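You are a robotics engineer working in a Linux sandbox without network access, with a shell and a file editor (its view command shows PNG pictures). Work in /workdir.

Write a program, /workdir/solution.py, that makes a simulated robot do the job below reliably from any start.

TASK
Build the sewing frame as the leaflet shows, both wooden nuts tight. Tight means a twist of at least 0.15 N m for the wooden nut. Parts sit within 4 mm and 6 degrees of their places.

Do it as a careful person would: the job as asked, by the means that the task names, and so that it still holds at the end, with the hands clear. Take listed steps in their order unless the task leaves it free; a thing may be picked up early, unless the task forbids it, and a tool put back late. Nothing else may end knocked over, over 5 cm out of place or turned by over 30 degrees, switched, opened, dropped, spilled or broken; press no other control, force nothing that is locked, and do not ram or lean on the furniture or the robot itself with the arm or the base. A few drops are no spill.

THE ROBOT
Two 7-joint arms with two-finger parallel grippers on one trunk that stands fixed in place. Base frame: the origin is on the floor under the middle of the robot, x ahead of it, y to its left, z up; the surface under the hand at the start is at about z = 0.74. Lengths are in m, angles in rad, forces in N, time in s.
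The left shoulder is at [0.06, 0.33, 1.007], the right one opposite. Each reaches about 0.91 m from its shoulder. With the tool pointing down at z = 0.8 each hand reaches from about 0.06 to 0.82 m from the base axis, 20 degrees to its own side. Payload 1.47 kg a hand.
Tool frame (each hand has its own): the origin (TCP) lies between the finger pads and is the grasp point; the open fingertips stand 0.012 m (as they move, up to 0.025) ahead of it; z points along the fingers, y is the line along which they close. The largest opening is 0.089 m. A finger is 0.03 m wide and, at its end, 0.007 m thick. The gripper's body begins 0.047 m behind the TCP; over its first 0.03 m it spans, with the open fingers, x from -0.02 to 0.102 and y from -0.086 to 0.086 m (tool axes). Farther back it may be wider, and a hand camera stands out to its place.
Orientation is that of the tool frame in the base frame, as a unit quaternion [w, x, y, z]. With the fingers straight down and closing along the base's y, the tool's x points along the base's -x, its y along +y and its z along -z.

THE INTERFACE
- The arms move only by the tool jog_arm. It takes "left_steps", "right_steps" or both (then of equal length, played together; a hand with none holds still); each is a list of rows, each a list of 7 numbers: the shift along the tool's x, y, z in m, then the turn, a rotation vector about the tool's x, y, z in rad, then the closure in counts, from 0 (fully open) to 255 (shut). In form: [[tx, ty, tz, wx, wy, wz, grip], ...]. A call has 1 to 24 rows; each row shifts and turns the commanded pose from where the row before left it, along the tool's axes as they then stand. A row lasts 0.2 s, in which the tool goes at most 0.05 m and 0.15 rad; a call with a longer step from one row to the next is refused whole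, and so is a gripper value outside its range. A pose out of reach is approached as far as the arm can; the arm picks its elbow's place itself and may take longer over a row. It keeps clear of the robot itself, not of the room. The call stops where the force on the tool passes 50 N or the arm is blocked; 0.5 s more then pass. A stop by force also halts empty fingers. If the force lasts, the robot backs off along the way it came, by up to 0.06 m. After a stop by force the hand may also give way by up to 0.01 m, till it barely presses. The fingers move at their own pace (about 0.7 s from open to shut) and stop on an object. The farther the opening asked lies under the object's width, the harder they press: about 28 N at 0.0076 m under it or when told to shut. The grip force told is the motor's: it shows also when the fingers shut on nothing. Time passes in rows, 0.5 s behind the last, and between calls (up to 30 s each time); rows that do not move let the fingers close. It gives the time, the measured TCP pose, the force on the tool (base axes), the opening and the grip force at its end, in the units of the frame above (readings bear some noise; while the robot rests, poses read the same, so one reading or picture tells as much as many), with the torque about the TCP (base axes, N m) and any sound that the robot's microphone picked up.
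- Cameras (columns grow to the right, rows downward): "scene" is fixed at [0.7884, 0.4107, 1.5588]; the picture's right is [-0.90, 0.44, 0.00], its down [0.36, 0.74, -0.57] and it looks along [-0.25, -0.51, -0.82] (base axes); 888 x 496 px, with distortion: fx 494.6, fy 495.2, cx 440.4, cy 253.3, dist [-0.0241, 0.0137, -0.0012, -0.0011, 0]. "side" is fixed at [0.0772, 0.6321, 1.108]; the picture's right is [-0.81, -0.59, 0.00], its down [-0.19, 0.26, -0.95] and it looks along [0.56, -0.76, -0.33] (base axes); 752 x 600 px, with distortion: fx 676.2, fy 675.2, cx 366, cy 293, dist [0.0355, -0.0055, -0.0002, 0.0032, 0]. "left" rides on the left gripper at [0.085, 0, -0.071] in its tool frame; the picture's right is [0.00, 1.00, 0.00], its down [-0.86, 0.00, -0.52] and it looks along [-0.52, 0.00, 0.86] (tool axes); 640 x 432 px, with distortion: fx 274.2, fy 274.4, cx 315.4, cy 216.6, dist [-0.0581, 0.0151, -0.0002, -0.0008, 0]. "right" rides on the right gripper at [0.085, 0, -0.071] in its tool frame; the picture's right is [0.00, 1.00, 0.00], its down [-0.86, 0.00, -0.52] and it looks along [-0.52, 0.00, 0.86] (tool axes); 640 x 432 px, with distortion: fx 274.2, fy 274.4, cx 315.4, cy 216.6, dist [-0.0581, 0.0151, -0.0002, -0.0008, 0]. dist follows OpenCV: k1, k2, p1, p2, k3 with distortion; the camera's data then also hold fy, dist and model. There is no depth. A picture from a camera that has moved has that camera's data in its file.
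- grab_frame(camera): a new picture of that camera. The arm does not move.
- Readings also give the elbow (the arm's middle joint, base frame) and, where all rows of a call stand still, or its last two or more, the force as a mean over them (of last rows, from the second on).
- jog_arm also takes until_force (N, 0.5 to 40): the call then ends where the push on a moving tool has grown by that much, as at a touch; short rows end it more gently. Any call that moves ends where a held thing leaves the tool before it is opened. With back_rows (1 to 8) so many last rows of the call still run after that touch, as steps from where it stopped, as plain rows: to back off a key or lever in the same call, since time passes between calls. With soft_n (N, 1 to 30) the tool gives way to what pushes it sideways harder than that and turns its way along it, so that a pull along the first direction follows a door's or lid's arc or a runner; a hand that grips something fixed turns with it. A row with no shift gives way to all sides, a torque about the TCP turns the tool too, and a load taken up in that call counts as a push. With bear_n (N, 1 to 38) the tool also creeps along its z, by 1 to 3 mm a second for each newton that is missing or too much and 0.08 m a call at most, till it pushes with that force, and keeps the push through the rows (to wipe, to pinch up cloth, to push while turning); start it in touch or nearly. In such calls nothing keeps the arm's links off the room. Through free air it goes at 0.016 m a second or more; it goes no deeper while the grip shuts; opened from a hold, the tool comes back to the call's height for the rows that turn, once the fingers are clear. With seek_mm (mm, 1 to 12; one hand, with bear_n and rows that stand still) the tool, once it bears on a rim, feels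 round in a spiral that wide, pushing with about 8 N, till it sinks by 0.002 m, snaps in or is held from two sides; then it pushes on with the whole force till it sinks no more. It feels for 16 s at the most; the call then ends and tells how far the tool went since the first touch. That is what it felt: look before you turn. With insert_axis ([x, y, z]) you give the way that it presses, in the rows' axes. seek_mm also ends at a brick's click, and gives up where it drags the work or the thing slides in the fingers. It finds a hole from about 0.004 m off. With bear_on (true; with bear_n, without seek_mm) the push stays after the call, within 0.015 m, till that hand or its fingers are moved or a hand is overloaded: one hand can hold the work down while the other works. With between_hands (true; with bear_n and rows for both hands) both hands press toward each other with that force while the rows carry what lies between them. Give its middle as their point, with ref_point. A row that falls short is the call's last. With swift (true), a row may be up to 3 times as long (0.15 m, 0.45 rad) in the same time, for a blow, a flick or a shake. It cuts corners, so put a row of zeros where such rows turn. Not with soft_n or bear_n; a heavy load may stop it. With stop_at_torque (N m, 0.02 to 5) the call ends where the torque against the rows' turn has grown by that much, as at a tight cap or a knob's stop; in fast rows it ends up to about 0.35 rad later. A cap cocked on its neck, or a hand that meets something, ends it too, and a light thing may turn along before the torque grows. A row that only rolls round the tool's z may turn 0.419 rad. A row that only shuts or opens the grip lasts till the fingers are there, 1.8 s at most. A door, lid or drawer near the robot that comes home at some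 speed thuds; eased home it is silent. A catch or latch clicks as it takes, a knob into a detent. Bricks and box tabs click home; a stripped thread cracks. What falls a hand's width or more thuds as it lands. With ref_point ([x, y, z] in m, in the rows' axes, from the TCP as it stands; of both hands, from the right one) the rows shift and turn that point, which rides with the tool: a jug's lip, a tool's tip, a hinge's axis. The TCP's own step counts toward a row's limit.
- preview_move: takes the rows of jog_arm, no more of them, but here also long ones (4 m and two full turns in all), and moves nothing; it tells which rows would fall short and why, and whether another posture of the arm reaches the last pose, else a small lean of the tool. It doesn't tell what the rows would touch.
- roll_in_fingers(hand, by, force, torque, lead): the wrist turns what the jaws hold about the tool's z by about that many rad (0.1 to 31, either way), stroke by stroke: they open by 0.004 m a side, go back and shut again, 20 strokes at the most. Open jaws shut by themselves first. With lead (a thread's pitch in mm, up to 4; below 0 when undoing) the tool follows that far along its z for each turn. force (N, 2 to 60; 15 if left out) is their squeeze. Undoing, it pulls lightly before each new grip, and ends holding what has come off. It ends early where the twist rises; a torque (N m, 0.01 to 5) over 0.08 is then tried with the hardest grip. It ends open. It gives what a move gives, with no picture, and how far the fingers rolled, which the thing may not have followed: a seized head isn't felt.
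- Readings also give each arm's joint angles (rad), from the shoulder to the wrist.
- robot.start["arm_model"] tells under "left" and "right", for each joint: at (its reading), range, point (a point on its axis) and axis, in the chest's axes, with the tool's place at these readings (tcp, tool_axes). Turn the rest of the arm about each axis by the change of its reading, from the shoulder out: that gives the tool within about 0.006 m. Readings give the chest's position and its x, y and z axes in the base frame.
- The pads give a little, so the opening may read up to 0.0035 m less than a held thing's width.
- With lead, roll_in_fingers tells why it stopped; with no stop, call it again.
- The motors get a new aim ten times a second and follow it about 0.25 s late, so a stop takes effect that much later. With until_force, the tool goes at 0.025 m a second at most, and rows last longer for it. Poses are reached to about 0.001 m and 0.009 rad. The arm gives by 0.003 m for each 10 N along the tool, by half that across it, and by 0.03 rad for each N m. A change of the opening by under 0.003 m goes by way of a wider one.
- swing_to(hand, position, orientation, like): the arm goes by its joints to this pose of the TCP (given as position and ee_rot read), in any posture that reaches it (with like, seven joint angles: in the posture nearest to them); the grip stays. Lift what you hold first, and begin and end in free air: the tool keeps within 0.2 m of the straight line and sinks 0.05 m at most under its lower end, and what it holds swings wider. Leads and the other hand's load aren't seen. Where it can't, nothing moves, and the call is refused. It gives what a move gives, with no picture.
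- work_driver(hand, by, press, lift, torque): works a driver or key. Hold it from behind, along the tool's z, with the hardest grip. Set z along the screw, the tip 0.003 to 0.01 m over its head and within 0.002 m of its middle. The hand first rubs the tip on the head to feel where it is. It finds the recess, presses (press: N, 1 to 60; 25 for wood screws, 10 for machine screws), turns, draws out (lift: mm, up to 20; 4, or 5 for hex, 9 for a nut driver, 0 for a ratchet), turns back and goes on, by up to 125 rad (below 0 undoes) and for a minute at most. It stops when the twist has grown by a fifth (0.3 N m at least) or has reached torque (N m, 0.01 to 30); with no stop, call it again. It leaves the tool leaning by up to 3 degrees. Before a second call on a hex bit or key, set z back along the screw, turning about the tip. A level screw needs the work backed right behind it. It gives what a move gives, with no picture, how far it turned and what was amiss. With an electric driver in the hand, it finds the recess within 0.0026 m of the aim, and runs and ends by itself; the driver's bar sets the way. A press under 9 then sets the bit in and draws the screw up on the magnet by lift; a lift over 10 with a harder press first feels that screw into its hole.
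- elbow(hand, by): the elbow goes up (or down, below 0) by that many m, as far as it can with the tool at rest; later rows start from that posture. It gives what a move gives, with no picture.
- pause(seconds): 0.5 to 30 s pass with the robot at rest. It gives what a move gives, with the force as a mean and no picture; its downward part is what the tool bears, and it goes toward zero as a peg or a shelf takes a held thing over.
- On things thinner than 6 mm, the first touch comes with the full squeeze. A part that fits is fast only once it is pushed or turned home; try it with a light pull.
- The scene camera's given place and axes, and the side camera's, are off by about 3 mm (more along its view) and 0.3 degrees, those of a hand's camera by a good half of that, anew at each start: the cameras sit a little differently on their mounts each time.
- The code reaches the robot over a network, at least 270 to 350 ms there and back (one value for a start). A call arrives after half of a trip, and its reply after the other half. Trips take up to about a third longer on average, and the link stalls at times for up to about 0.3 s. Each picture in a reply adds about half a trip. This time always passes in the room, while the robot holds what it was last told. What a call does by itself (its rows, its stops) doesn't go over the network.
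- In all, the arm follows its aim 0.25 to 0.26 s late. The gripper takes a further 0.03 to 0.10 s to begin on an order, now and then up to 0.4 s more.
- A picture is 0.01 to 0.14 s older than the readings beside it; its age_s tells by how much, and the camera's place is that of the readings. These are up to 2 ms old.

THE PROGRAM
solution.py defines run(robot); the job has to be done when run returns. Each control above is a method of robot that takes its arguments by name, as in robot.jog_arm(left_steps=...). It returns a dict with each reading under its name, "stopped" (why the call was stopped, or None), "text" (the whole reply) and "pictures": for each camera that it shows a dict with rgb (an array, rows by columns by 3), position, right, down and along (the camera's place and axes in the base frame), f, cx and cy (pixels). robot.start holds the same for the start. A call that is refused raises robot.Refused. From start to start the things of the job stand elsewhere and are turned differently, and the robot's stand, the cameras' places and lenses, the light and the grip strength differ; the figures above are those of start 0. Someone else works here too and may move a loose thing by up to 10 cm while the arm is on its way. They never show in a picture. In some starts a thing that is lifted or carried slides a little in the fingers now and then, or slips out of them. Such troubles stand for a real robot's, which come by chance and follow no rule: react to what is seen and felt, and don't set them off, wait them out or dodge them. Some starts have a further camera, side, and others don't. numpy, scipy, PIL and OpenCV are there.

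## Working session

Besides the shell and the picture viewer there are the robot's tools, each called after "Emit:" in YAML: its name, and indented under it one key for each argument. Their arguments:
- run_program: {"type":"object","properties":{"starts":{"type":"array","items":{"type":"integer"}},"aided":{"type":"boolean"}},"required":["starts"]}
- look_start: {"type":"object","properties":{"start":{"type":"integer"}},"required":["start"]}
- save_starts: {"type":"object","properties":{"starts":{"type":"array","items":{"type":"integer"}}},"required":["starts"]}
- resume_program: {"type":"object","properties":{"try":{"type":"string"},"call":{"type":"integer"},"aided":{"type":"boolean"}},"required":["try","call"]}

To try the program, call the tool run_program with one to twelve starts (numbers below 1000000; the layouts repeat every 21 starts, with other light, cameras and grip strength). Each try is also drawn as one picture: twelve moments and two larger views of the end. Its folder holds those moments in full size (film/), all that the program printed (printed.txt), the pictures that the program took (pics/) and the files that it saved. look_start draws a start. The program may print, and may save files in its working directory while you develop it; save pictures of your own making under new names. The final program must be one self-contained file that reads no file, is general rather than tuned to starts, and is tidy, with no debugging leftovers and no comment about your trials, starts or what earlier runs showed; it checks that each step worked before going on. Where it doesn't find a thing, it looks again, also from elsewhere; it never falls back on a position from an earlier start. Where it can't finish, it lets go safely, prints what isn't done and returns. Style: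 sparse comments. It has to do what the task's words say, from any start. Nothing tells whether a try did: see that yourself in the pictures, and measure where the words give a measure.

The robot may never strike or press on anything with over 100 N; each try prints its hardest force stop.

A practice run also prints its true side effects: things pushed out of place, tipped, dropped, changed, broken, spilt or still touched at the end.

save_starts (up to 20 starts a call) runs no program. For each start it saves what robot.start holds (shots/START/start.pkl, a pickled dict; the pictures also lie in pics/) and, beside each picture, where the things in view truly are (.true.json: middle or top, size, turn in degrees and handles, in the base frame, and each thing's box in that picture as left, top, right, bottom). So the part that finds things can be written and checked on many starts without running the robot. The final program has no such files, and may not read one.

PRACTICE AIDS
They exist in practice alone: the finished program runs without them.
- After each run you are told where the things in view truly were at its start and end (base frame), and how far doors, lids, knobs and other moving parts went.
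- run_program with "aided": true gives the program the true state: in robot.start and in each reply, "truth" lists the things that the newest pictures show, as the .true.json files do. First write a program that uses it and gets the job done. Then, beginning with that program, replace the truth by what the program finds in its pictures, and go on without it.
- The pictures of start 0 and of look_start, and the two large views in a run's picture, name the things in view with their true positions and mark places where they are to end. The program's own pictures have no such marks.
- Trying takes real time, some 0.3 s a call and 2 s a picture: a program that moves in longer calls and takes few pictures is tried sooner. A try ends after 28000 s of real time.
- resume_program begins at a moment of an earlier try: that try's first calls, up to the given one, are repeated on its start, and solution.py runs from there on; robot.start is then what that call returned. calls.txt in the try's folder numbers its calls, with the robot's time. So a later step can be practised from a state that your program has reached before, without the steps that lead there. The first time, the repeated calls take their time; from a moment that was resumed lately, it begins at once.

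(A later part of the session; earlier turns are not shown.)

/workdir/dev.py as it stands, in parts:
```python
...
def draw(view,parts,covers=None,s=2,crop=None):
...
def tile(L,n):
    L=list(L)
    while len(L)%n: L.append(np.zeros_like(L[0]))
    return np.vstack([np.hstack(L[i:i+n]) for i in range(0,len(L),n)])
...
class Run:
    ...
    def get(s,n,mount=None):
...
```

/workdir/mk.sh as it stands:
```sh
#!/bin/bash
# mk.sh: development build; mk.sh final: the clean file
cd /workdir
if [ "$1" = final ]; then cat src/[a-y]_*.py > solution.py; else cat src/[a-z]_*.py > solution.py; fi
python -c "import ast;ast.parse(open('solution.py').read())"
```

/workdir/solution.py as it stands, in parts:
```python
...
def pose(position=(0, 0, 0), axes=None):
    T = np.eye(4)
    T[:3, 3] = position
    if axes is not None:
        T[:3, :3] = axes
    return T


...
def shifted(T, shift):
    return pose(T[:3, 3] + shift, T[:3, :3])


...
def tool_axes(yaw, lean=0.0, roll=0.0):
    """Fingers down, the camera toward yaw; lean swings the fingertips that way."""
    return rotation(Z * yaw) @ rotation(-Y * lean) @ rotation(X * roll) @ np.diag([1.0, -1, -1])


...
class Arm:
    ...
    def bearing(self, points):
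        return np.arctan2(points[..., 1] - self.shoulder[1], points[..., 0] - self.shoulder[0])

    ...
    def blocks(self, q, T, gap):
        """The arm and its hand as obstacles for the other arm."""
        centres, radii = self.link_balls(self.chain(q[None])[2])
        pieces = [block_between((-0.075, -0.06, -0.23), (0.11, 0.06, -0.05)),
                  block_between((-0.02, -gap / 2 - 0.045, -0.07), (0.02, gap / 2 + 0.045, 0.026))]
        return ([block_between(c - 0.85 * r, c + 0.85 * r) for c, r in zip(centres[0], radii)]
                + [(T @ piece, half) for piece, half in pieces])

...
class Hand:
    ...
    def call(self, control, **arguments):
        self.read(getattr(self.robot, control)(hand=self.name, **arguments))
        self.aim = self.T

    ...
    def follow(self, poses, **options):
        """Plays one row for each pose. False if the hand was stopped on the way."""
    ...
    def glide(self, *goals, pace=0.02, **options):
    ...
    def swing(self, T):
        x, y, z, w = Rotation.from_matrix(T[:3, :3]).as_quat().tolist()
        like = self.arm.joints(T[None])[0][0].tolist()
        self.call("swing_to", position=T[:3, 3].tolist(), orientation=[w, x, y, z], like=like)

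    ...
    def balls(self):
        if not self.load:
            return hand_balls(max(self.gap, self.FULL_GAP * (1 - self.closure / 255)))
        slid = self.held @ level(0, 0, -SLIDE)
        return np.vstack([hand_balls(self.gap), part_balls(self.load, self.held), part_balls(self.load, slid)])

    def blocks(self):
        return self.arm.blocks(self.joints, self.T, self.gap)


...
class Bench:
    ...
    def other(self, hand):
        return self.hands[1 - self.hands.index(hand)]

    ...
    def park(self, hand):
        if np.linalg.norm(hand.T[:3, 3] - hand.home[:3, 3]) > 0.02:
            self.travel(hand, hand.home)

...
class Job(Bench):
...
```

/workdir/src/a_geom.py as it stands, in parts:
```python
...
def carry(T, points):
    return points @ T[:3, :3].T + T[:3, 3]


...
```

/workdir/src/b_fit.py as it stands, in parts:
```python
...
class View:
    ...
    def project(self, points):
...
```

```bash
cd /workdir && cat > lg.sh <<'E'
#!/bin/bash
# compact log: drop plain travel rows
grep -v "^    mount\|^    =" runs/$1*/log.txt | grep -v "^  #[0-9]* t[0-9]* jog_ . n[0-9]*  \[[^|]*q7 [-0-9.]* *$" | sed 's/true-belief/e/; s/q3 [-0-9.]* q7 [-0-9.]*//; s/the force on the tool changed by as much as was asked.*/touch/' | cut -c1-${2:-200}
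E
chmod +x lg.sh; ./lg.sh 012_start16 420 | awk '/^> study/{f=1} f' | head -150
```

```text
> study upright[707.7 266.7 828.0] 
  #19 pic7 left
< study upright e [-1.2 0.7 0.0] yaw -13.2 tilt 0/0.0 
> take upright[708.2 265.3 828.0] left cost 0.5 lean 0 w 11
  #21 pic8 left
    fit 0.82 l0.82 v1 moved [-0.9 0.4 0.0] [0. 0. 0.] upright e [-0.3 0.3 0.0] yaw -13.2 tilt 0/0.0
  #23 t73 jog_ l n2 {'until_force': 6} [705.9 265.2 910.9] F[-1.4, -0.7, -0.2] M[0.04, -0.03, 0.0] w24.9  
< take upright e [0.1 -0.1 0.4] yaw -13.1 tilt 0/0.1 
> put upright[707.9 265.1 875.6] left cost 0.5 lean 0 w 11
  #27 pic9 left
    held upright e [-0.8 -0.3 0.3] yaw -12.4 tilt 0/0.3
    fit 0.99 l0.92 v1 moved [0.4 -0.9 0.0] [0.  0.  0.1] bed e [-0.6 0.1 0.0] yaw 0.1 tilt 0/0.0
  #29 pic10 right
    fit 0.99 l0.94 v1 moved [-1.7 0.5 0.0] [ 0.  0. -0.] bed e [1.1 -0.4 0.0] yaw 0.2 tilt 0/0.0
    fit 0.51 l0.68 v2 moved [0.1 -0.8 1.0] [ 0.1  0.1 -0. ] upright e [-0.9 0.5 -0.7] yaw -12.4 tilt 0/0.4
> insert upright[579.7 110.3 863.4] 
  #31 t90 jog_ l n9 {'until_force': 7} [579.1 108.9 919.2] F[0.1, -0.8, 0.5] M[0.05, -0.04, 0.03] w11.5  stopped in row 9 (left hand): touch
  #32 pic11 left
    held upright e [-0.6 0.4 -0.7] yaw -2.7 tilt 0/0.2
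    fit 0.97 l0.89 v1 moved [0.0 -0.5 0.0] [0. 0. 0.] bed e [-0.6 0.6 0.0] yaw 0.1 tilt 0/0.0
    fit 0.74 l0.60 v1 moved [-0.0 0.0 0.2] [0. 0. 0.] upright e [-0.6 0.4 -0.8] yaw -2.7 tilt 0/0.2
  #33 t94 jog_ l n5 {'until_force': 12} [579.4 109.2 919.2] F[-0.8, -0.4, 1.0] M[0.0, 0.01, 0.04] w11.5  stopped in row 5 (left hand): touch
< insert upright e [-0.3 0.5 -1.2] yaw -1.7 tilt 0/0.2 True
  #36 pic12 left
> inspect upright[579.8 109.1 836.0] 
    fit 0.72 l0.74 v1 moved [-0.0 0.0 -0.4] [0. 0. 0.] upright e [-0.8 0.9 0.4] yaw -1.9 tilt 0/0.0
< inspect upright e [-0.8 0.9 0.0] yaw -1.9 tilt 0/0.0 True
< put upright e [-0.8 0.9 0.0] yaw -1.9 tilt 0/0.0 
> study upright[630.0 249.4 828.0] 
  #39 pic13 left
< study upright e [-0.9 1.2 0.0] yaw -0.5 tilt 0/0.0 
> take upright[630.9 247.8 828.0] left cost 0.7 lean 10 w 11
  #41 pic14 left
    fit 0.77 l0.70 v1 moved [-1.3 0.9 0.0] [0. 0. 0.] upright e [0.4 0.3 0.0] yaw -0.5 tilt 0/0.0
  #43 t117 jog_ l n2 {'until_force': 6} [628.2 251.3 911.9] F[-0.1, 1.0, -0.3] M[-0.02, -0.01, 0.02] w25.3  
< take upright e [-0.2 -0.0 0.3] yaw -0.7 tilt 0/0.0 
> put upright[629.2 249.0 877.7] left cost 0.7 lean 10 w 11
  #47 pic15 left
    held upright e [-0.7 0.1 0.4] yaw -0.8 tilt 0/0.1
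    fit 0.90 l0.90 v1 moved [-0.7 0.9 0.0] [ 0.   0.  -0.1] bed e [0.1 -0.3 0.0] yaw 0.2 tilt 0/0.0
  #49 pic16 right
    fit 0.83 l0.75 v1 moved [-0.5 3.8 0.0] [ 0.   0.  -0.1] bed e [0.6 -4.1 0.0] yaw 0.3 tilt 0/0.0
    fit 0.57 l0.69 v2 moved [-1.0 0.0 0.2] [-0.3  0.  -0. ] upright e [0.2 0.1 -0.8] yaw -0.8 tilt 0/0.2
> insert upright[581.2 -120.5 861.9] 
  #51 t135 jog_ l n9 {'until_force': 7} [581.8 -119.1 920.6] F[0.8, -0.6, -0.5] M[-0.15, -0.05, -0.02] w11.6  stopped in row 9 (left hand): touch
  #52 pic17 left
    held upright e [-0.6 1.0 -0.5] yaw 2.2 tilt 0/0.2
    fit 0.95 l0.91 v1 moved [0.3 -0.0 0.0] [0. 0. 0.] bed e [-0.2 -0.3 0.0] yaw 0.2 tilt 0/0.0
    fit 0.65 l0.60 v1 moved [-0.0 -0.0 0.7] [0. 0. 0.] upright e [-0.6 1.0 -1.2] yaw 2.2 tilt 0/0.2
  #53 t138 jog_ l n5 {'until_force': 12} [582.2 -119.6 920.5] F[-1.2, 0.4, 9.7] M[0.02, 0.16, -0.04] w11.6  
< insert upright e [0.8 0.1 -0.8] yaw 2.3 tilt 1/0.1 True
  #56 pic18 left
> inspect upright[582.9 -120.0 836.0] 
    fit 0.77 l0.78 v1 moved [-0.1 -0.1 0.7] [0. 0. 0.] upright e [0.2 0.1 -0.7] yaw 2.2 tilt 0/0.0
< inspect upright e [0.1 0.0 0.0] yaw 2.2 tilt 0/0.0 True
< put upright e [0.1 0.0 0.0] yaw 2.2 tilt 0/0.0 
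> take crossbar[484.6 -38.6 748.0] left cost 1.5 lean 10 w 30
  #59 pic19 left
    fit 0.99 l0.96 v1 moved [-0.5 -0.4 0.0] [ 0.  0. -0.] crossbar e [0.8 -1.0 0.0] yaw -0.3 tilt 0/0.0
  #61 t154 jog_ l n2 {'until_force': 6} [484.1 -34.8 769.4] F[-0.2, 0.6, 0.5] M[0.02, 0.03, 0.05] w44.0  
< take crossbar e [0.3 -0.2 -0.2] yaw -0.5 tilt 0/0.5 
> put crossbar[484.7 -38.8 798.2] left cost 1.5 lean 10 w 30
  #65 pic20 left
    held crossbar e [-0.6 0.4 0.2] yaw -0.6 tilt 0/0.4
    fit 0.94 l0.98 v1 moved [-0.4 0.5 0.0] [ 0.  0. -0.] bed e [0.1 -0.8 0.0] yaw 0.2 tilt 0/0.0
    fit 0.96 l0.87 v1 moved [-1.0 -0.0 -0.2] [-0. -0. -0.] crossbar e [0.4 0.4 0.4] yaw -0.6 tilt 0/0.4
> insert crossbar[581.7 -4.8 939.3] 
  #67 t166 jog_ l n13 {'until_force': 7} [583.2 -0.5 919.7] F[-0.9, -0.7, 0.2] M[0.04, 0.07, -0.02] w30.0  stopped in row 13 (left hand): touch
  #68 pic21 left
    held crossbar e [0.4 0.4 0.1] yaw 0.4 tilt 0/0.3
    fit 0.99 l0.99 v1 moved [-0.2 -0.0 0.0] [0. 0. 0.] bed e [0.3 -0.7 0.0] yaw 0.2 tilt 0/0.0
    fit 0.89 l0.88 v1 moved [-0.0 0.0 0.0] [0.2 0.  0. ] crossbar e [0.4 0.4 0.0] yaw 0.4 tilt 0/0.3
  #69 t168 jog_ l n4 {'until_force': 12} [583.5 -0.4 919.7] F[-2.6, 0.2, 9.6] M[0.09, 0.2, 0.01] w30.0  
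< insert crossbar e [1.3 -0.4 -0.2] yaw 0.4 tilt 0/0.3 True
  #72 pic22 left
> inspect crossbar[580.7 -4.6 898.0] 
    fit 0.86 l0.80 v1 moved [1.1 0.0 -0.4] [0. 0. 0.] crossbar e [0.3 -0.5 0.4] yaw 0.2 tilt 0/0.0
< inspect crossbar e [1.3 -0.4 0.0] yaw 0.2 tilt 0/0.0 True
< put crossbar e [1.3 -0.4 0.0] yaw 0.2 tilt 0/0.0 
> take nut[432.7 154.7 747.0] right cost 1.9 lean 0 w 40
  #75 pic23 right
    fit 0.99 l0.89 v1 moved [-0.9 -1.4 0.0] [ 0.   0.  -0.5] nut e [1.2 0.7 0.0] yaw 0.8 tilt 0/0.0
  #77 t186 jog_ r n2 {'until_force': 6} [431.0 152.3 766.3] F[0.9, -0.8, 0.7] M[0.02, 0.02, 0.01] w52.7  
< take nut e [0.3 0.3 0.3] yaw -0.6 tilt 0/0.0 
> put nut[431.7 151.7 797.7] right cost 1.9 lean 0 w 40
  #81 pic24 right
    held nut e [1.1 -0.8 0.2] yaw -1.0 tilt 0/0.3
    nut [0.582, -0.121, 0.96] -15.0 0
    fit 0.89 l0.92 v1 moved [1.0 -0.5 0.0] [ 0.   0.  -0.1] crossbar e [0.3 0.1 0.0] yaw 0.3 tilt 0/0.0
    fit 0.77 l0.60 v1 moved [0.2 -1.2 0.3] [-0.1  0.5  0. ] nut e [0.9 0.4 -0.1] yaw -1.0 tilt 0/0.7
> insert nut[582.4 -120.8 938.6] 
  #83 t198 jog_ r n9 {'until_force': 4} [581.9 -119.6 942.2] F[-0.1, -0.2, 1.0] M[0.04, -0.03, 0.0] w39.7  stopped in row 7 (right hand): touch
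< insert nut e [0.8 1.6 -0.1] yaw -0.5 tilt 0/0.2 True
> screw nut[583.2 -120.6 923.1] 
  #84 pic25 right
    held nut e [1.6 0.8 -0.0] yaw -0.6 tilt 0/0.3
    nut [0.584, -0.119, 0.923] -15.0 0
  #85 t251 roll r n0 {'by': 12.5, 'torque': 0.25, 'lead': 2.0} [581.5 -118.6 940.1] F[-0.4, -0.5, 0.7] M[-0.02, 0.0, -0.03] w59.0  fingers rolled: 12.497 | strokes: 6
  #86 pic26 right
    nut [0.583, -0.12, 0.92] -11.0 0
  #87 t302 roll r n0 {'by': 12.5, 'torque': 0.25, 'lead': 2.0} [580.6 -119.4 937.3] F[-0.1, 0.0, -0.7] M[-0.01, 0.01, 0.0] w59.0  fingers rolled: 12.497 | strokes: 6
  #88 pic27 right
    nut [0.583, -0.12, 0.916] -6.0 0
  #89 t354 roll r n0 {'by': 12.5, 'torque': 0.25, 'lead': 2.0} [582.6 -121.3 935.3] F[0.8, -0.6, 0.0] M[0.0, 0.0, 0.03] w60.1  fingers rolled: 12.497 | strokes: 6
  #90 pic28 right
    nut [0.583, -0.12, 0.913] -2.0 0
  #91 t367 roll r n0 {'by': 12.5, 'torque': 0.25, 'lead': 2.0} [582.9 -121.5 935.4] F[0.5, 0.1, 0.2] M[0.01, -0.02, 0.0] w58.9  fingers rolled: 0.384 | strokes: 2 | stopped: the twist at the wrist rose to the torque asked for
  #92 pic29 right
    nut [0.583, -0.12, 0.913] -30.0 0
  #93 t381 roll r n0 {'by': 12.5, 'torque': 0.25, 'lead': 2.0} [582.9 -121.4 935.7] F[-0.5, 0.5, 0.6] M[0.01, 0.03, -0.02] w59.1  fingers rolled: 0.157 | strokes: 2 | stopped: the twist at the wrist rose to the torque asked for
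  #94 pic30 right
    nut [0.583, -0.12, 0.913] -30.0 0
< screw nut e [0.6 -0.2 -10.0] yaw -15.6 tilt 0/0.3 
  #97 pic31 right
    nut [0.583, -0.12, 0.913] -30.0 0
> inspect nut[583.0 -120.1 913.0] 
    fit 0.66 l0.57 v1 moved [-0.6 -1.0 1.9] [0. 0. 0.] nut e [0.5 1.0 -1.9] yaw -15.7 tilt 0/0.0
< inspect nut e [-0.0 0.1 0.0] yaw -15.7 tilt 0/0.0 True
< put nut e [-0.0 0.1 0.0] yaw -15.7 tilt 0/0.0 
> take nut[500.9 185.0 747.0] left cost 2.6 lean 0 w 40
  #100 pic32 left
    nut [0.583, -0.12, 0.913] -30.0 0
    fit 0.99 l0.91 v1 moved [-0.1 -1.7 0.0] [ 0.  0. -0.] nut e [0.2 0.7 0.0] yaw 0.5 tilt 0/0.0
  #102 t396 jog_ l n2 {'until_force': 6} [499.9 185.1 765.7] F[0.0, -0.1, 0.1] M[-0.02, -0.01, -0.01] w53.6  
< take nut e [-0.5 -0.2 0.1] yaw 0.4 tilt 0/0.0 
> put nut[500.5 185.2 795.9] left cost 2.6 lean 0 w 40
  #106 pic33 left
    held nut e [-0.5 0.1 -0.1] yaw 0.4 tilt 0/0.3
    nut [0.583, -0.12, 0.913] -30.0 0
    nut [0.581, 0.109, 0.958] -149.0 0
    fit 0.91 l0.83 v1 moved [-0.6 -1.0 0.0] [ 0.   0.  -0.2] crossbar e [-0.1 1.1 0.0] yaw -0.5 tilt 0/0.0
    fit 0.83 l0.51 v1 moved [0.1 -0.9 1.5] [ 0.1 -0.4 -0. ] nut e [-0.6 1.0 -1.5] yaw 0.4 tilt 0/0.6
> insert nut[580.5 109.5 937.8] 
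  #108 t407 jog_ l n9 {'until_force': 4} [579.4 109.3 941.9] F[0.3, 0.8, 0.3] M[-0.03, -0.03, 0.02] w39.6  stopped in row 6 (left hand): touch
< insert nut e [-0.6 0.6 -1.3] yaw 0.4 tilt 0/0.0 True
> screw nut[579.6 108.4 924.3] 
  #109 pic34 left
    held nut e [-0.9 0.5 -1.1] yaw 0.4 tilt 0/0.1
    nut [0.583, -0.12, 0.913] -30.0 0
    nut [0.579, 0.109, 0.923] -149.0 0
  #110 t449 roll l n0 {'by': 12.5, 'torque': 0.25, 'lead': 2.0} [580.3 109.9 939.0] F[0.2, 0.9, -0.4] M[0.01, -0.02, -0.01] w59.8  fingers rolled: 12.497 | strokes: 5
  #111 pic35 left
    nut [0.583, -0.12, 0.913] -30.0 0
    nut [0.579, 0.11, 0.92] -144.0 0
  #112 t499 roll l n0 {'by': 12.5, 'torque': 0.25, 'lead': 2.0} [580.3 109.5 936.6] F[0.5, 0.0, -0.9] M[0.02, 0.03, 0.0] w59.8  fingers rolled: 12.497 | strokes: 5
  #113 pic36 left
    nut [0.583, -0.12, 0.913] -30.0 0
    nut [0.579, 0.11, 0.916] -137.0 0
  #114 t551 roll l n0 {'by': 12.5, 'torque': 0.25, 'lead': 2.0} [580.5 107.4 933.6] F[0.2, 0.0, 0.9] M[0.04, 0.01, 0.02] w58.3  fingers rolled: 12.497 | strokes: 5
  #115 pic37 left
```

```bash
cd /workdir && ./lg.sh 012_start13 190 | awk '/^> take crossbar/{f=1} f' | grep -v "^    nut\|pic" | head -120; grep -h "mount" runs/012_start1[36]/log.txt | head -20
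```

```text
> take crossbar[496.3 -53.8 748.0] left cost 2.9 lean 10 w 30
    fit 0.99 l0.97 v1 moved [-0.7 -0.3 0.0] [ 0.  0. -0.] crossbar e [0.4 -1.0 0.0] yaw 0.1 tilt 0/0.0
  #73 t173 jog_ l n2 {'until_force': 6} [494.5 -49.8 769.0] F[0.7, 0.2, -0.4] M[-0.01, 0.04, 0.01] w43.9  
< take crossbar e [0.2 -1.0 -0.3] yaw -0.0 tilt 0/0.2 
> put crossbar[494.8 -55.0 799.3] left cost 2.9 lean 10 w 30
  #76 t179 jog_ l n11  [582.0 -35.5 1012.1] F[-0.1, 0.3, -2.4] M[-0.05, 0.02, -0.01] w0.0  heard: thud | stopped in row 11 (left hand): the held thing left the tool; the commanded pose is no
< TROUBLE put the crossbar slipped out crossbar e [-78.7 -20.3 -243.1] yaw 4.3 tilt 0/0.5
> let_go  
< let_go  
> let_go crossbar[581.7 -39.7 991.1] 
< let_go crossbar e [-78.7 -20.3 -243.1] yaw 4.3 tilt 0/0.5 
> resurvey  
< resurvey  
> take crossbar[502.8 -59.2 748.0] left cost 3.5 lean 10 w 30
    fit 0.99 l0.96 v1 moved [-0.6 -0.2 0.0] [ 0.   0.  -0.1] crossbar e [0.8 -0.6 0.0] yaw 0.3 tilt 0/0.0
  #95 t226 jog_ l n2 {'until_force': 6} [503.3 -55.8 768.0] F[-0.4, -0.5, -0.2] M[-0.02, 0.0, 0.02] w44.2  
< take crossbar e [-0.5 -1.1 0.1] yaw 0.3 tilt 0/0.2 
> put crossbar[502.5 -57.9 799.9] left cost 3.5 lean 10 w 30
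    held crossbar e [0.1 -0.8 0.4] yaw 0.2 tilt 0/0.0
    fit 0.94 l0.93 v1 moved [-0.6 0.1 0.0] [ 0.   0.  -0.1] bed e [0.0 -0.5 0.0] yaw 0.4 tilt 0/0.0
    fit 0.95 l0.95 v1 moved [-0.1 -0.0 -0.3] [-0.2  0.  -0. ] crossbar e [0.3 -0.8 0.7] yaw 0.2 tilt 0/0.1
> insert crossbar[583.7 -39.1 939.3] 
  #101 t238 jog_ l n13 {'until_force': 7} [584.9 -35.5 918.4] F[0.0, 0.0, 0.2] M[-0.09, 0.03, -0.03] w30.0  stopped in row 13 (left hand): touch
    held crossbar e [0.6 -0.7 -0.0] yaw 0.2 tilt 0/0.2
    fit 0.99 l0.99 v1 moved [0.3 -0.5 0.0] [ 0.  0. -0.] bed e [-0.2 -0.0 0.0] yaw 0.4 tilt 0/0.0
    fit 0.89 l0.88 v1 moved [-0.0 0.0 -0.0] [ 0. -0. -0.] crossbar e [0.6 -0.7 -0.0] yaw 0.2 tilt 0/0.2
  #103 t240 jog_ l n5 {'until_force': 12} [584.4 -35.4 918.3] F[-1.8, -0.2, 8.4] M[-0.09, 0.14, 0.01] w30.0  
< insert crossbar e [-0.2 -1.1 0.2] yaw 0.3 tilt 0/0.2 True
> inspect crossbar[583.2 -39.4 898.0] 
    fit 0.89 l0.82 v1 moved [0.8 -0.0 0.5] [0. 0. 0.] crossbar e [-0.0 0.5 -0.5] yaw 0.4 tilt 0/0.0
< inspect crossbar e [0.8 0.4 0.0] yaw 0.4 tilt 0/0.0 True
< put crossbar e [0.8 0.4 0.0] yaw 0.4 tilt 0/0.0 
> take nut[484.2 163.6 747.0] right cost 1.9 lean 0 w 40
    fit 0.99 l0.99 v1 moved [0.5 -0.5 0.0] [ 0.   0.  -1.5] nut e [0.3 -0.1 0.0] yaw -0.6 tilt 0/0.0
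  #111 t258 jog_ r n2 {'until_force': 6} [484.6 165.0 768.6] F[0.1, 0.0, -0.4] M[0.03, -0.03, 0.05] w53.2  
< take nut e [-0.2 0.1 -0.1] yaw 4.2 tilt 0/0.0 
> put nut[484.2 166.9 796.1] right cost 1.9 lean 0 w 40
  #114 t264 jog_ r n18  [504.8 113.0 1024.4] F[1.2, -0.5, 0.6] M[0.12, 0.08, 0.0] w0.0  heard: thud | stopped in row 9 (right hand): the held thing left the tool; the commanded pose is now t
< TROUBLE put the nut slipped out nut e [-22.7 54.0 -255.4] yaw 4.5 tilt 0/0.1
> let_go  
< let_go  
> let_go nut[504.7 113.0 1002.4] 
< let_go nut e [-22.7 54.0 -255.4] yaw 4.5 tilt 0/0.1 
> resurvey  
  #128 t299 jog_ r n15  [715.3 -313.2 1013.1] F[-0.2, -0.6, -0.1] M[-0.01, -0.02, -0.01] w13.9  the right forearm leant on something, up to 24 N | stops so far: 1 | stopped in row 15 (right 
  #129 t301 jog_ r n5  [673.8 -305.0 1009.4] F[0.6, -0.3, 0.4] M[0.04, 0.01, -0.02] w13.9  stops so far: 1
< resurvey  
> take nut[481.9 167.7 747.0] right cost 1.9 lean 0 w 40
  #131 t309 jog_ r n24  [479.3 165.5 816.4] F[-0.6, -0.4, -0.6] M[0.03, -0.02, 0.01] w53.3  stops so far: 1
    fit 0.99 l0.97 v1 moved [0.3 -0.7 0.0] [ 0.   0.  -1.2] nut e [-0.1 0.0 0.0] yaw -0.4 tilt 0/0.0
  #133 t310 jog_ r n1  [482.7 167.0 802.4] F[0.2, 0.0, -0.8] M[0.04, 0.0, -0.02] w53.3  stops so far: 1
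  #134 t313 jog_ r n2 {'until_force': 6} [482.1 167.4 767.9] F[-1.0, -0.2, -0.2] M[0.03, 0.02, 0.03] w53.3  stops so far: 1
  #135 t314 jog_ r n1  [481.9 167.3 768.0] F[-0.3, -0.1, 0.3] M[-0.04, 0.0, 0.03] w38.0  stops so far: 1
  #136 t316 jog_ r n5  [482.3 166.2 818.9] F[0.2, -0.1, 0.0] M[0.03, -0.01, 0.01] w38.0  stops so far: 1
< take nut e [0.7 -0.2 0.1] yaw 4.6 tilt 0/0.5 
> put nut[482.3 166.2 797.9] right cost 1.9 lean 0 w 40
  #137 t321 jog_ r n18  [579.5 -154.6 979.6] F[0.4, 0.2, -0.1] M[-0.01, 0.02, -0.04] w38.0  stops so far: 1
    held nut e [-0.4 -0.3 -0.3] yaw 4.3 tilt 0/0.3
    fit 0.98 l0.98 v1 moved [0.1 -0.3 0.0] [ 0.   0.  -0.1] crossbar e [0.3 0.2 0.0] yaw 0.4 tilt 0/0.0
    fit 0.70 l0.71 v1 moved [0.1 -0.7 1.8] [ 0.2 -1.6 -0. ] nut e [-0.5 0.4 -2.1] yaw 4.3 tilt 0/1.5
  #139 t322 jog_ r n2  [582.0 -153.6 956.8] F[-0.6, -0.3, -0.5] M[0.01, 0.0, 0.01] w38.0  stops so far: 1
> insert nut[581.7 -154.3 937.6] 
  #140 t324 jog_ r n9 {'until_force': 4} [581.5 -153.9 944.0] F[-0.3, 0.7, 0.2] M[0.02, -0.07, -0.03] w38.0  stops so far: 1 | stopped in row 6 (right hand): touch
< insert nut e [-0.2 0.6 -1.8] yaw 4.2 tilt 1/0.0 True
> screw nut[581.2 -154.6 924.8] 
    held nut e [-1.1 -0.0 -1.5] yaw 4.2 tilt 1/0.2
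  #142 t377 roll r n0 {'by': 12.5, 'torque': 0.25, 'lead': 2.0} [583.7 -154.6 941.2] F[-0.2, 0.6, -0.1] M[-0.04, 0.02, -0.01] w57.1  stops so far: 1 | fingers rolled: 12.497 | strokes: 6
  #144 t428 roll r n0 {'by': 12.5, 'torque': 0.25, 'lead': 2.0} [584.2 -154.2 939.0] F[-0.1, -0.8, 0.3] M[-0.01, 0.01, -0.03] w57.1  stops so far: 1 | fingers rolled: 12.497 | strokes: 6
  #146 t479 roll r n0 {'by': 12.5, 'torque': 0.25, 'lead': 2.0} [585.8 -155.4 937.3] F[0.7, -0.6, 0.2] M[-0.01, 0.03, -0.05] w57.1  stops so far: 1 | fingers rolled: 12.497 | strokes: 6
  #148 t493 roll r n0 {'by': 12.5, 'torque': 0.25, 'lead': 2.0} [585.5 -156.0 937.4] F[-0.6, 0.5, 0.0] M[0.0, -0.01, 0.0] w57.1  stops so far: 1 | fingers rolled: 0.384 | strokes: 2
  #150 t506 roll r n0 {'by': 12.5, 'torque': 0.25, 'lead': 2.0} [585.2 -156.5 937.4] F[-0.2, -0.3, -0.4] M[-0.02, 0.01, -0.06] w57.1  stops so far: 1 | fingers rolled: 0.035 | strokes: 2
< screw nut e [-3.1 -1.0 -11.5] yaw -16.8 tilt 0/0.2 
  #152 t507 jog_ r n1  [585.2 -156.5 937.3] F[-0.5, 0.5, -0.4] M[0.04, 0.0, 0.0] w71.2  stops so far: 1
  #153 t509 jog_ r n5  [584.0 -157.4 987.7] F[-0.6, -0.1, -0.2] M[0.06, -0.02, 0.0] w71.2  stops so far: 1
> inspect nut[580.9 -154.2 913.0] 
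    fit 0.55 l0.53 v1 moved [-0.0 -0.1 2.6] [0. 0. 0.] nut e [-1.9 -0.7 -2.6] yaw -16.6 tilt 0/0.0
< inspect nut e [-1.9 -0.8 0.0] yaw -16.6 tilt 0/0.0 True
< put nut e [-1.9 -0.8 0.0] yaw -16.6 tilt 0/0.0 
> take nut[443.4 310.9 747.0] left cost 1.9 lean 0 w 40
  #155 t513 jog_ r n11  [332.1 -321.0 1111.1] F[-0.3, 1.1, 0.7] M[-0.01, 0.02, 0.03] w71.2  stops so far: 1
  #156 t516 jog_ l n11  [444.2 314.8 814.7] F[1.0, -0.4, 0.2] M[0.01, 0.05, -0.03] w53.5  stops so far: 1
    fit 0.99 l0.99 v1 moved [0.6 -2.2 0.0] [ 0.   0.  -0.2] nut e [1.0 0.3 0.0] yaw 0.4 tilt 0/0.0
  #158 t518 jog_ l n1  [444.3 308.1 802.9] F[0.2, -0.6, 0.6] M[0.03, 0.01, 0.01] w53.5  stops so far: 1
  #159 t520 jog_ l n2 {'until_force': 6} [442.4 306.3 769.5] F[0.8, 0.5, -1.0] M[0.0, -0.04, 0.04] w53.5  stops so far: 1
  #160 t521 jog_ l n1  [442.3 306.1 769.8] F[-0.4, -1.0, 0.2] M[-0.03, 0.0, 0.01] w38.1  stops so far: 1
  #161 t523 jog_ l n5  [443.3 307.0 819.5] F[0.6, -0.2, -0.1] M[0.01, 0.02, 0.01] w38.1  stops so far: 1
< take nut e [0.2 -0.3 0.3] yaw 5.5 tilt 1/0.2 
> put nut[445.8 308.3 796.7] left cost 1.9 lean 0 w 40
  #162 t528 jog_ l n17  [583.0 74.3 981.9] F[-0.2, -0.1, -0.1] M[-0.02, 0.01, -0.02] w38.1  stops so far: 1
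    held nut e [0.3 0.5 0.1] yaw 5.4 tilt 1/0.1
    fit 0.88 l0.90 v1 moved [-1.2 -0.1 0.0] [0. 0. 0.] crossbar e [0.5 -0.7 0.0] yaw -0.6 tilt 0/0.0
    fit 0.83 l0.68 v1 moved [0.0 -0.1 1.4] [ 0.  -0.2 -0. ] nut e [0.3 0.6 -1.3] yaw 5.4 tilt 1/0.3
  #164 t529 jog_ l n2  [582.2 74.9 959.0] F[-0.1, -0.9, 0.8] M[0.01, -0.02, 0.01] w38.1  stops so far: 1
> insert nut[585.0 75.0 937.6] 
  #165 t531 jog_ l n9 {'until_force': 4} [582.6 74.1 947.8] F[0.0, 0.8, 0.2] M[0.0, -0.02, -0.02] w38.1  stops so far: 1 | stopped in row 6 (left hand): touch
< insert nut e [0.5 -0.2 4.6] yaw 4.5 tilt 1/0.7 True
> screw nut[585.5 74.2 926.4] 
    held nut e [0.5 -0.2 4.3] yaw 4.4 tilt 1/0.6
  #167 t552 roll l n0 {'by': 12.5, 'torque': 0.25, 'lead': 2.0} [581.2 75.1 945.3] F[0.1, -0.5, -0.1] M[-0.03, 0.02, -0.01] w11.4  stops so far: 1 | fingers rolled: 3.142 | strokes: 2
  #169 t580 roll l n0 {'by': 12.5, 'torque': 0.25, 'lead': 2.0} [584.5 75.5 945.2] F[0.0, 0.6, -0.7] M[0.0, 0.02, 0.0] w17.2  stops so far: 1 | fingers rolled: 3.648 | strokes: 4
  #171 t608 roll l n0 {'by': 12.5, 'torque': 0.25, 'lead': 2.0} [585.2 75.4 944.5] F[-0.9, 0.1, -1.2] M[0.02, 0.01, -0.01] w18.1  stops so far: 1 | fingers rolled: 3.508 | strokes: 4
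  #173 t659 roll l n0 {'by': 12.5, 'torque': 0.25, 'lead': 2.0} [586.7 76.1 942.8] F[-0.8, -0.6, -0.1] M[0.01, 0.02, 0.01] w18.1  stops so far: 1 | fingers rolled: 12.497 | strokes: 5
  #175 t711 roll l n0 {'by': 12.5, 'torque': 0.25, 'lead': 2.0} [586.5 76.1 941.0] F[0.0, 0.1, -0.5] M[0.03, 0.02, -0.01] w18.1  stops so far: 1 | fingers rolled: 12.497 | strokes: 5
< screw nut e [-110.5 24.8 -179.7] yaw 9.4 tilt 180/0.6 
  #177 t713 jog_ l n1  [586.4 76.0 940.9] F[0.6, 0.7, 0.5] M[0.0, -0.03, 0.0] w32.0  stops so far: 1
  #178 t715 jog_ l n5  [587.6 76.4 990.4] F[-0.3, -0.6, 0.5] M[-0.04, 0.0, -0.02] w32.0  stops so far: 1
> inspect nut[585.3 75.7 913.0] 
    fit 0.13 l0.06 v1 moved [-1.7 0.8 3.0] [0. 0. 0.] nut e [-108.6 22.5 -169.0] yaw 9.4 tilt 180/0.0
< inspect nut e [-110.3 23.3 -166.0] yaw 9.4 tilt 180/0.0 False
< TROUBLE put the nut isn't in its place nut e [-110.3 23.3 -166.0] yaw 9.4 tilt 180/0.0
> let_go  
  #180 t717 jog_ l n5  [584.7 75.8 1041.6] F[-0.1, -0.4, 0.0] M[0.02, -0.02, -0.02] w32.0  stops so far: 1
< let_go  
> let_go  
< let_go  
> resurvey  
  #181 t721 jog_ l n13  [477.1 109.3 1039.9] F[0.9, 0.2, -0.1] M[-0.02, 0.02, 0.0] w32.0  stops so far: 1
  #183 t724 jog_ l n8  [607.1 -9.8 1036.9] F[0.1, -0.8, -0.9] M[0.02, -0.03, -0.04] w32.0  stops so far: 1
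  #185 t727 jog_ l n10  [645.6 201.4 1009.1] F[1.1, 0.4, -0.6] M[-0.01, 0.0, 0.03] w32.0  stops so far: 1
  #187 t731 jog_ l n14  [329.4 322.7 1107.6] F[0.1, 0.0, 0.4] M[-0.03, -0.02, -0.01] w32.0  stops so far: 1
    mount [-0.3 1.1 -0.7] [0.4 2.6 -3.2]
    mount [-0.1 -0.2 -4.6] [1.8 1.5 -5.1]
    mount [-0.3 1.1 -0.7] [0.4 2.6 -3.2]
    mount [-0.1 -0.2 -4.6] [1.8 1.5 -5.1]
    mount [-0.3 1.1 -0.7] [0.4 2.6 -3.2]
    mount [-0.1 -0.2 -4.6] [1.8 1.5 -5.1]
    mount [-0.3 1.1 -0.7] [0.4 2.6 -3.2]
    mount [-0.1 -0.2 -4.6] [1.8 1.5 -5.1]
    mount [-0.6 2.4 4.7] [-1.7 -3.1 -0.6]
    mount [1.2 0.4 1.1] [1.8 -1.2 4.2]
```

```bash
cd /workdir && export OMP_NUM_THREADS=1 OPENBLAS_NUM_THREADS=1 && python - <<'E'
from dev import *
r=Run('012_start16'); L=[]
for n in (10,16):
    v,P=r.get(n); L.append(draw(v,[p for p in P if p.kind in('bed','upright')],P,s=1))
for n in (7,10):
    v,P=r.get(n)
    U=[q for q in P if q.kind=='upright']; u=min(U,key=lambda q:np.linalg.norm(v.project(carry(q.T,Z*.01))-[320,160]))
    L.append(np.hstack([draw(v,[],[u],s=5,crop=(carry(u.T,Z*.012),216))[:,56:376],draw(v,[u],[u],s=5,crop=(carry(u.T,Z*.012),216))[:,56:376]]))
cv2.imwrite('v/a.png',tile(L,2))
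E
```

```text
(no output)
```

View /workdir/v/a.png

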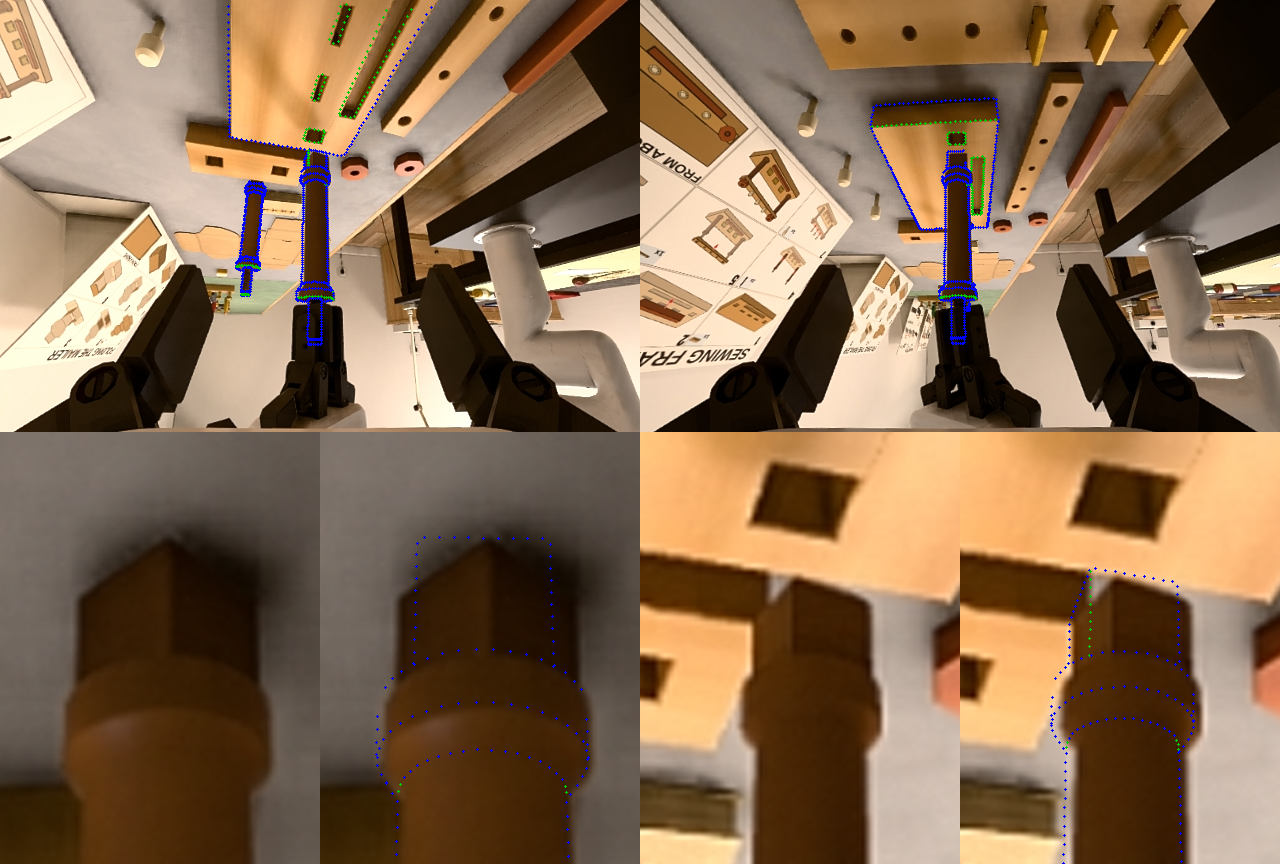

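```bash
cd /workdir && grep "#12[2-9] " runs/012_start13/log.txt | cut -c1-420; grep "^12[6-9]\|^ *12[6-9]" runs/012_start13/calls.txt | cut -c1-300; grep "= leaflet\|= upright block" runs/012_start13/log.txt | head -2; ls runs/012_start13/pics | sed -n '40,46p'; head -c 600 runs/012_start13/calls.txt
```

```text
  #122 pic38 left
  #123 t286 jog_ l n16  [331.5 322.6 1108.3] F[-0.5, -0.8, 0.1] M[0.05, -0.01, 0.0] w44.2 q3 2.75 q7 0.4 
  #124 t290 jog_ r n14  [419.1 -303.3 1009.6] F[0.0, -0.1, 0.9] M[-0.04, 0.0, -0.03] w13.9 q3 0.18 q7 -1.7 
  #125 pic39 right
  #126 t294 jog_ r n14  [608.1 -66.9 1037.9] F[0.0, -0.1, 0.1] M[-0.03, -0.04, 0.02] w13.9 q3 0.88 q7 0.7 
  #127 pic40 right
  #128 t299 jog_ r n15  [715.3 -313.2 1013.1] F[-0.2, -0.6, -0.1] M[-0.01, -0.02, -0.01] w13.9 q3 1.09 q7 -1.2 the right forearm leant on something, up to 24 N | stops so far: 1 | stopped in row 15 (right hand): the arm was blocked (forearm on something outside); the commanded pose is now the measured one
  #129 t301 jog_ r n5  [673.8 -305.0 1009.4] F[0.6, -0.3, 0.4] M[0.04, 0.01, -0.02] w13.9 q3 1.22 q7 -1.0 stops so far: 1
126 293.9 s jog_arm
127 294.2 s grab_frame
128 299.2 s jog_arm
129 301.1 s jog_arm
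    = leaflet [886.4 -28.4 872.5] 0.40   true-belief [-2.4 0.4 0.5] yaw -0.2 tilt 0/0.0
    = upright block [644.9 185.8 755.0] 0.86  
057_right.png
061_right.json
061_right.png
067_left.json
067_left.png
070_left.json
070_left.png
1 3.9 s swing_to
2 7.7 s swing_to
3 13.8 s jog_arm
4 14.2 s grab_frame
5 17.8 s jog_arm
6 21.5 s jog_arm
7 21.8 s grab_frame
8 26.5 s jog_arm
9 29.6 s jog_arm
10 29.9 s grab_frame
11 34.0 s jog_arm
12 34.3 s grab_frame
13 37.5 s jog_arm
14 37.9 s grab_frame
15 42.5 s jog_arm
16 45.7 s jog_arm
17 46.0 s grab_frame
18 51.4 s jog_arm
19 51.7 s grab_frame
20 56.3 s jog_arm
21 56.7 s grab_frame
22 74.6 s jog_arm
23 74.9 s grab_frame
24 80.3 s jog_arm
25 80.6 s grab_frame
26 81.8 s jog_arm
27 84.1 s jog_arm
28 85.3 s jog_arm
29 87.1 s jog_arm
30 89.9 s jog_arm
31 90.3 s grab_frame
32 96.9 s jog_arm
```

```bash
cd /workdir && ./mk.sh && cat >> solution.py <<'E'
def _run(robot):
    job=Job(robot); rng=np.random.default_rng(1); out=[]; pos=[]
    for hand in job.hands: hand.swing(shifted(hand.home, Z * 0.015))
    job.surveyed=True
    job.side_wall=-0.45
    rd=Hand.read
    def read(self,r):
        rd(self,r); self.elbow=np.array(r[self.name+'_elbow']); self.t=r['t']
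    Hand.read=read
    for hand in job.hands:
        for k in range(26):
            p=np.array([rng.uniform(0.35,0.66),hand.side*rng.uniform(-0.15,0.22),rng.uniform(1.0,1.06)])
            T=pose(p,tool_axes(hand.arm.bearing(p)+rng.uniform(-1.8,1.8),rng.uniform(-.2,.5)))
            job.park(job.other(hand))
            path=hand.arm.path(hand.aim,T,hand.balls(),job.blocks(hand),job.random)
            if path is None: continue
            for i in range(0,len(path),5):
                hand.follow(path[i:i+5])
                out.append((hand.name,k,'go',hand.T,hand.joints,hand.elbow))
            if k%4==3:
                t=hand.t; hand.call('elbow',by=0.1); out.append((hand.name,k,'elbow %.1f'%(hand.t-t),hand.T,hand.joints,hand.elbow))
            # descent with or without feedback
            goal=shifted(T,-Z*0.04); bias=np.zeros(3); errs=[]
            for h in (0.012,0.008,0.004,0.0):
                hand.glide(shifted(goal,Z*h-bias),pace=0.02 if h>0.01 else 0.0015)
                e=hand.T[:3,3]-goal[:3,3]-Z*h; errs.append(e)
                if k%2: bias+=0.7*e*[1,1,0]
            pos.append((hand.name,k%2,np.array(errs)))
            hand.glide(T)
    pickle.dump((out,pos),open('exp.pkl','wb'))
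E
```

```text
(no output)
```

Emit:
run_program:
  starts: [13]
  aided: true

```text
start 13: the program ran to its end; ended at 588 s after 383 calls; force stops 0; side effects: none; picture: runs/013_start13/film.png
truly, at the start (base frame, m): frame bed middle [0.605, -0.04, 0.755], turned -91.0 degrees; upright middle [0.438, 0.035, 0.828], turned 85.0 degrees; upright middle [0.726, 0.102, 0.828], turned 53.0 degrees; crossbar middle [0.496, -0.055, 0.748], turned -87.0 degrees; gate strip middle [0.43, -0.085, 0.751], turned -104.0 degrees; sewing key middle [0.492, -0.275, 0.777], turned -89.0 degrees; cord peg middle [0.796, -0.31, 0.763], turned -154.0 degrees; sewing key middle [0.536, -0.274, 0.777], turned -89.0 degrees; cord peg middle [0.719, -0.039, 0.763], turned 158.0 degrees; sewing key middle [0.58, -0.273, 0.777], turned -89.0 degrees; cord peg middle [0.718, -0.127, 0.763], turned 42.0 degrees; wooden nut middle [0.445, 0.309, 0.747], turned 97.0 degrees; wooden nut middle [0.485, 0.163, 0.747], turned -105.0 degrees; upright block middle [0.645, 0.185, 0.755], turned -90.0 degrees; miniature book middle [0.585, 0.315, 0.749], turned -87.0 degrees; peg block middle [0.602, -0.272, 0.757], turned -89.0 degrees
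truly, at the end (base frame, m): frame bed middle [0.605, -0.04, 0.755], turned -91.0 degrees; upright middle [0.438, 0.035, 0.828], turned 85.0 degrees; upright middle [0.726, 0.102, 0.828], turned 53.0 degrees; crossbar middle [0.496, -0.055, 0.748], turned -87.0 degrees; gate strip middle [0.43, -0.085, 0.751], turned -104.0 degrees; sewing key middle [0.492, -0.275, 0.777], turned -89.0 degrees; cord peg middle [0.796, -0.31, 0.763], turned -154.0 degrees; sewing key middle [0.536, -0.274, 0.777], turned -89.0 degrees; cord peg middle [0.719, -0.039, 0.763], turned 158.0 degrees; sewing key middle [0.58, -0.273, 0.777], turned -89.0 degrees; cord peg middle [0.718, -0.127, 0.763], turned 42.0 degrees; wooden nut middle [0.445, 0.309, 0.747], turned 97.0 degrees; wooden nut middle [0.485, 0.163, 0.747], turned -105.0 degrees; upright block middle [0.645, 0.185, 0.755], turned -90.0 degrees; miniature book middle [0.585, 0.315, 0.749], turned -87.0 degrees; brown mailer right inner wall middle [0.535, 0.419, 0.741], turned to -0.0 degrees (shut 90.0, open 0.0)
truly, parts that move: brown mailer right front ear turns from 90 (shut) to 0 (open) degrees: -0 at the start, -0 to -0 on the way, -0 at the end; brown mailer right inner wall turns from 90 (shut) to 0 (open) degrees: -0 at the start, -0 to -0 on the way, -0 at the end; brown mailer right wall top turns from 90 (shut) to 0 (open) degrees: -0 at the start, -0 to -0 on the way, -0 at the end
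```

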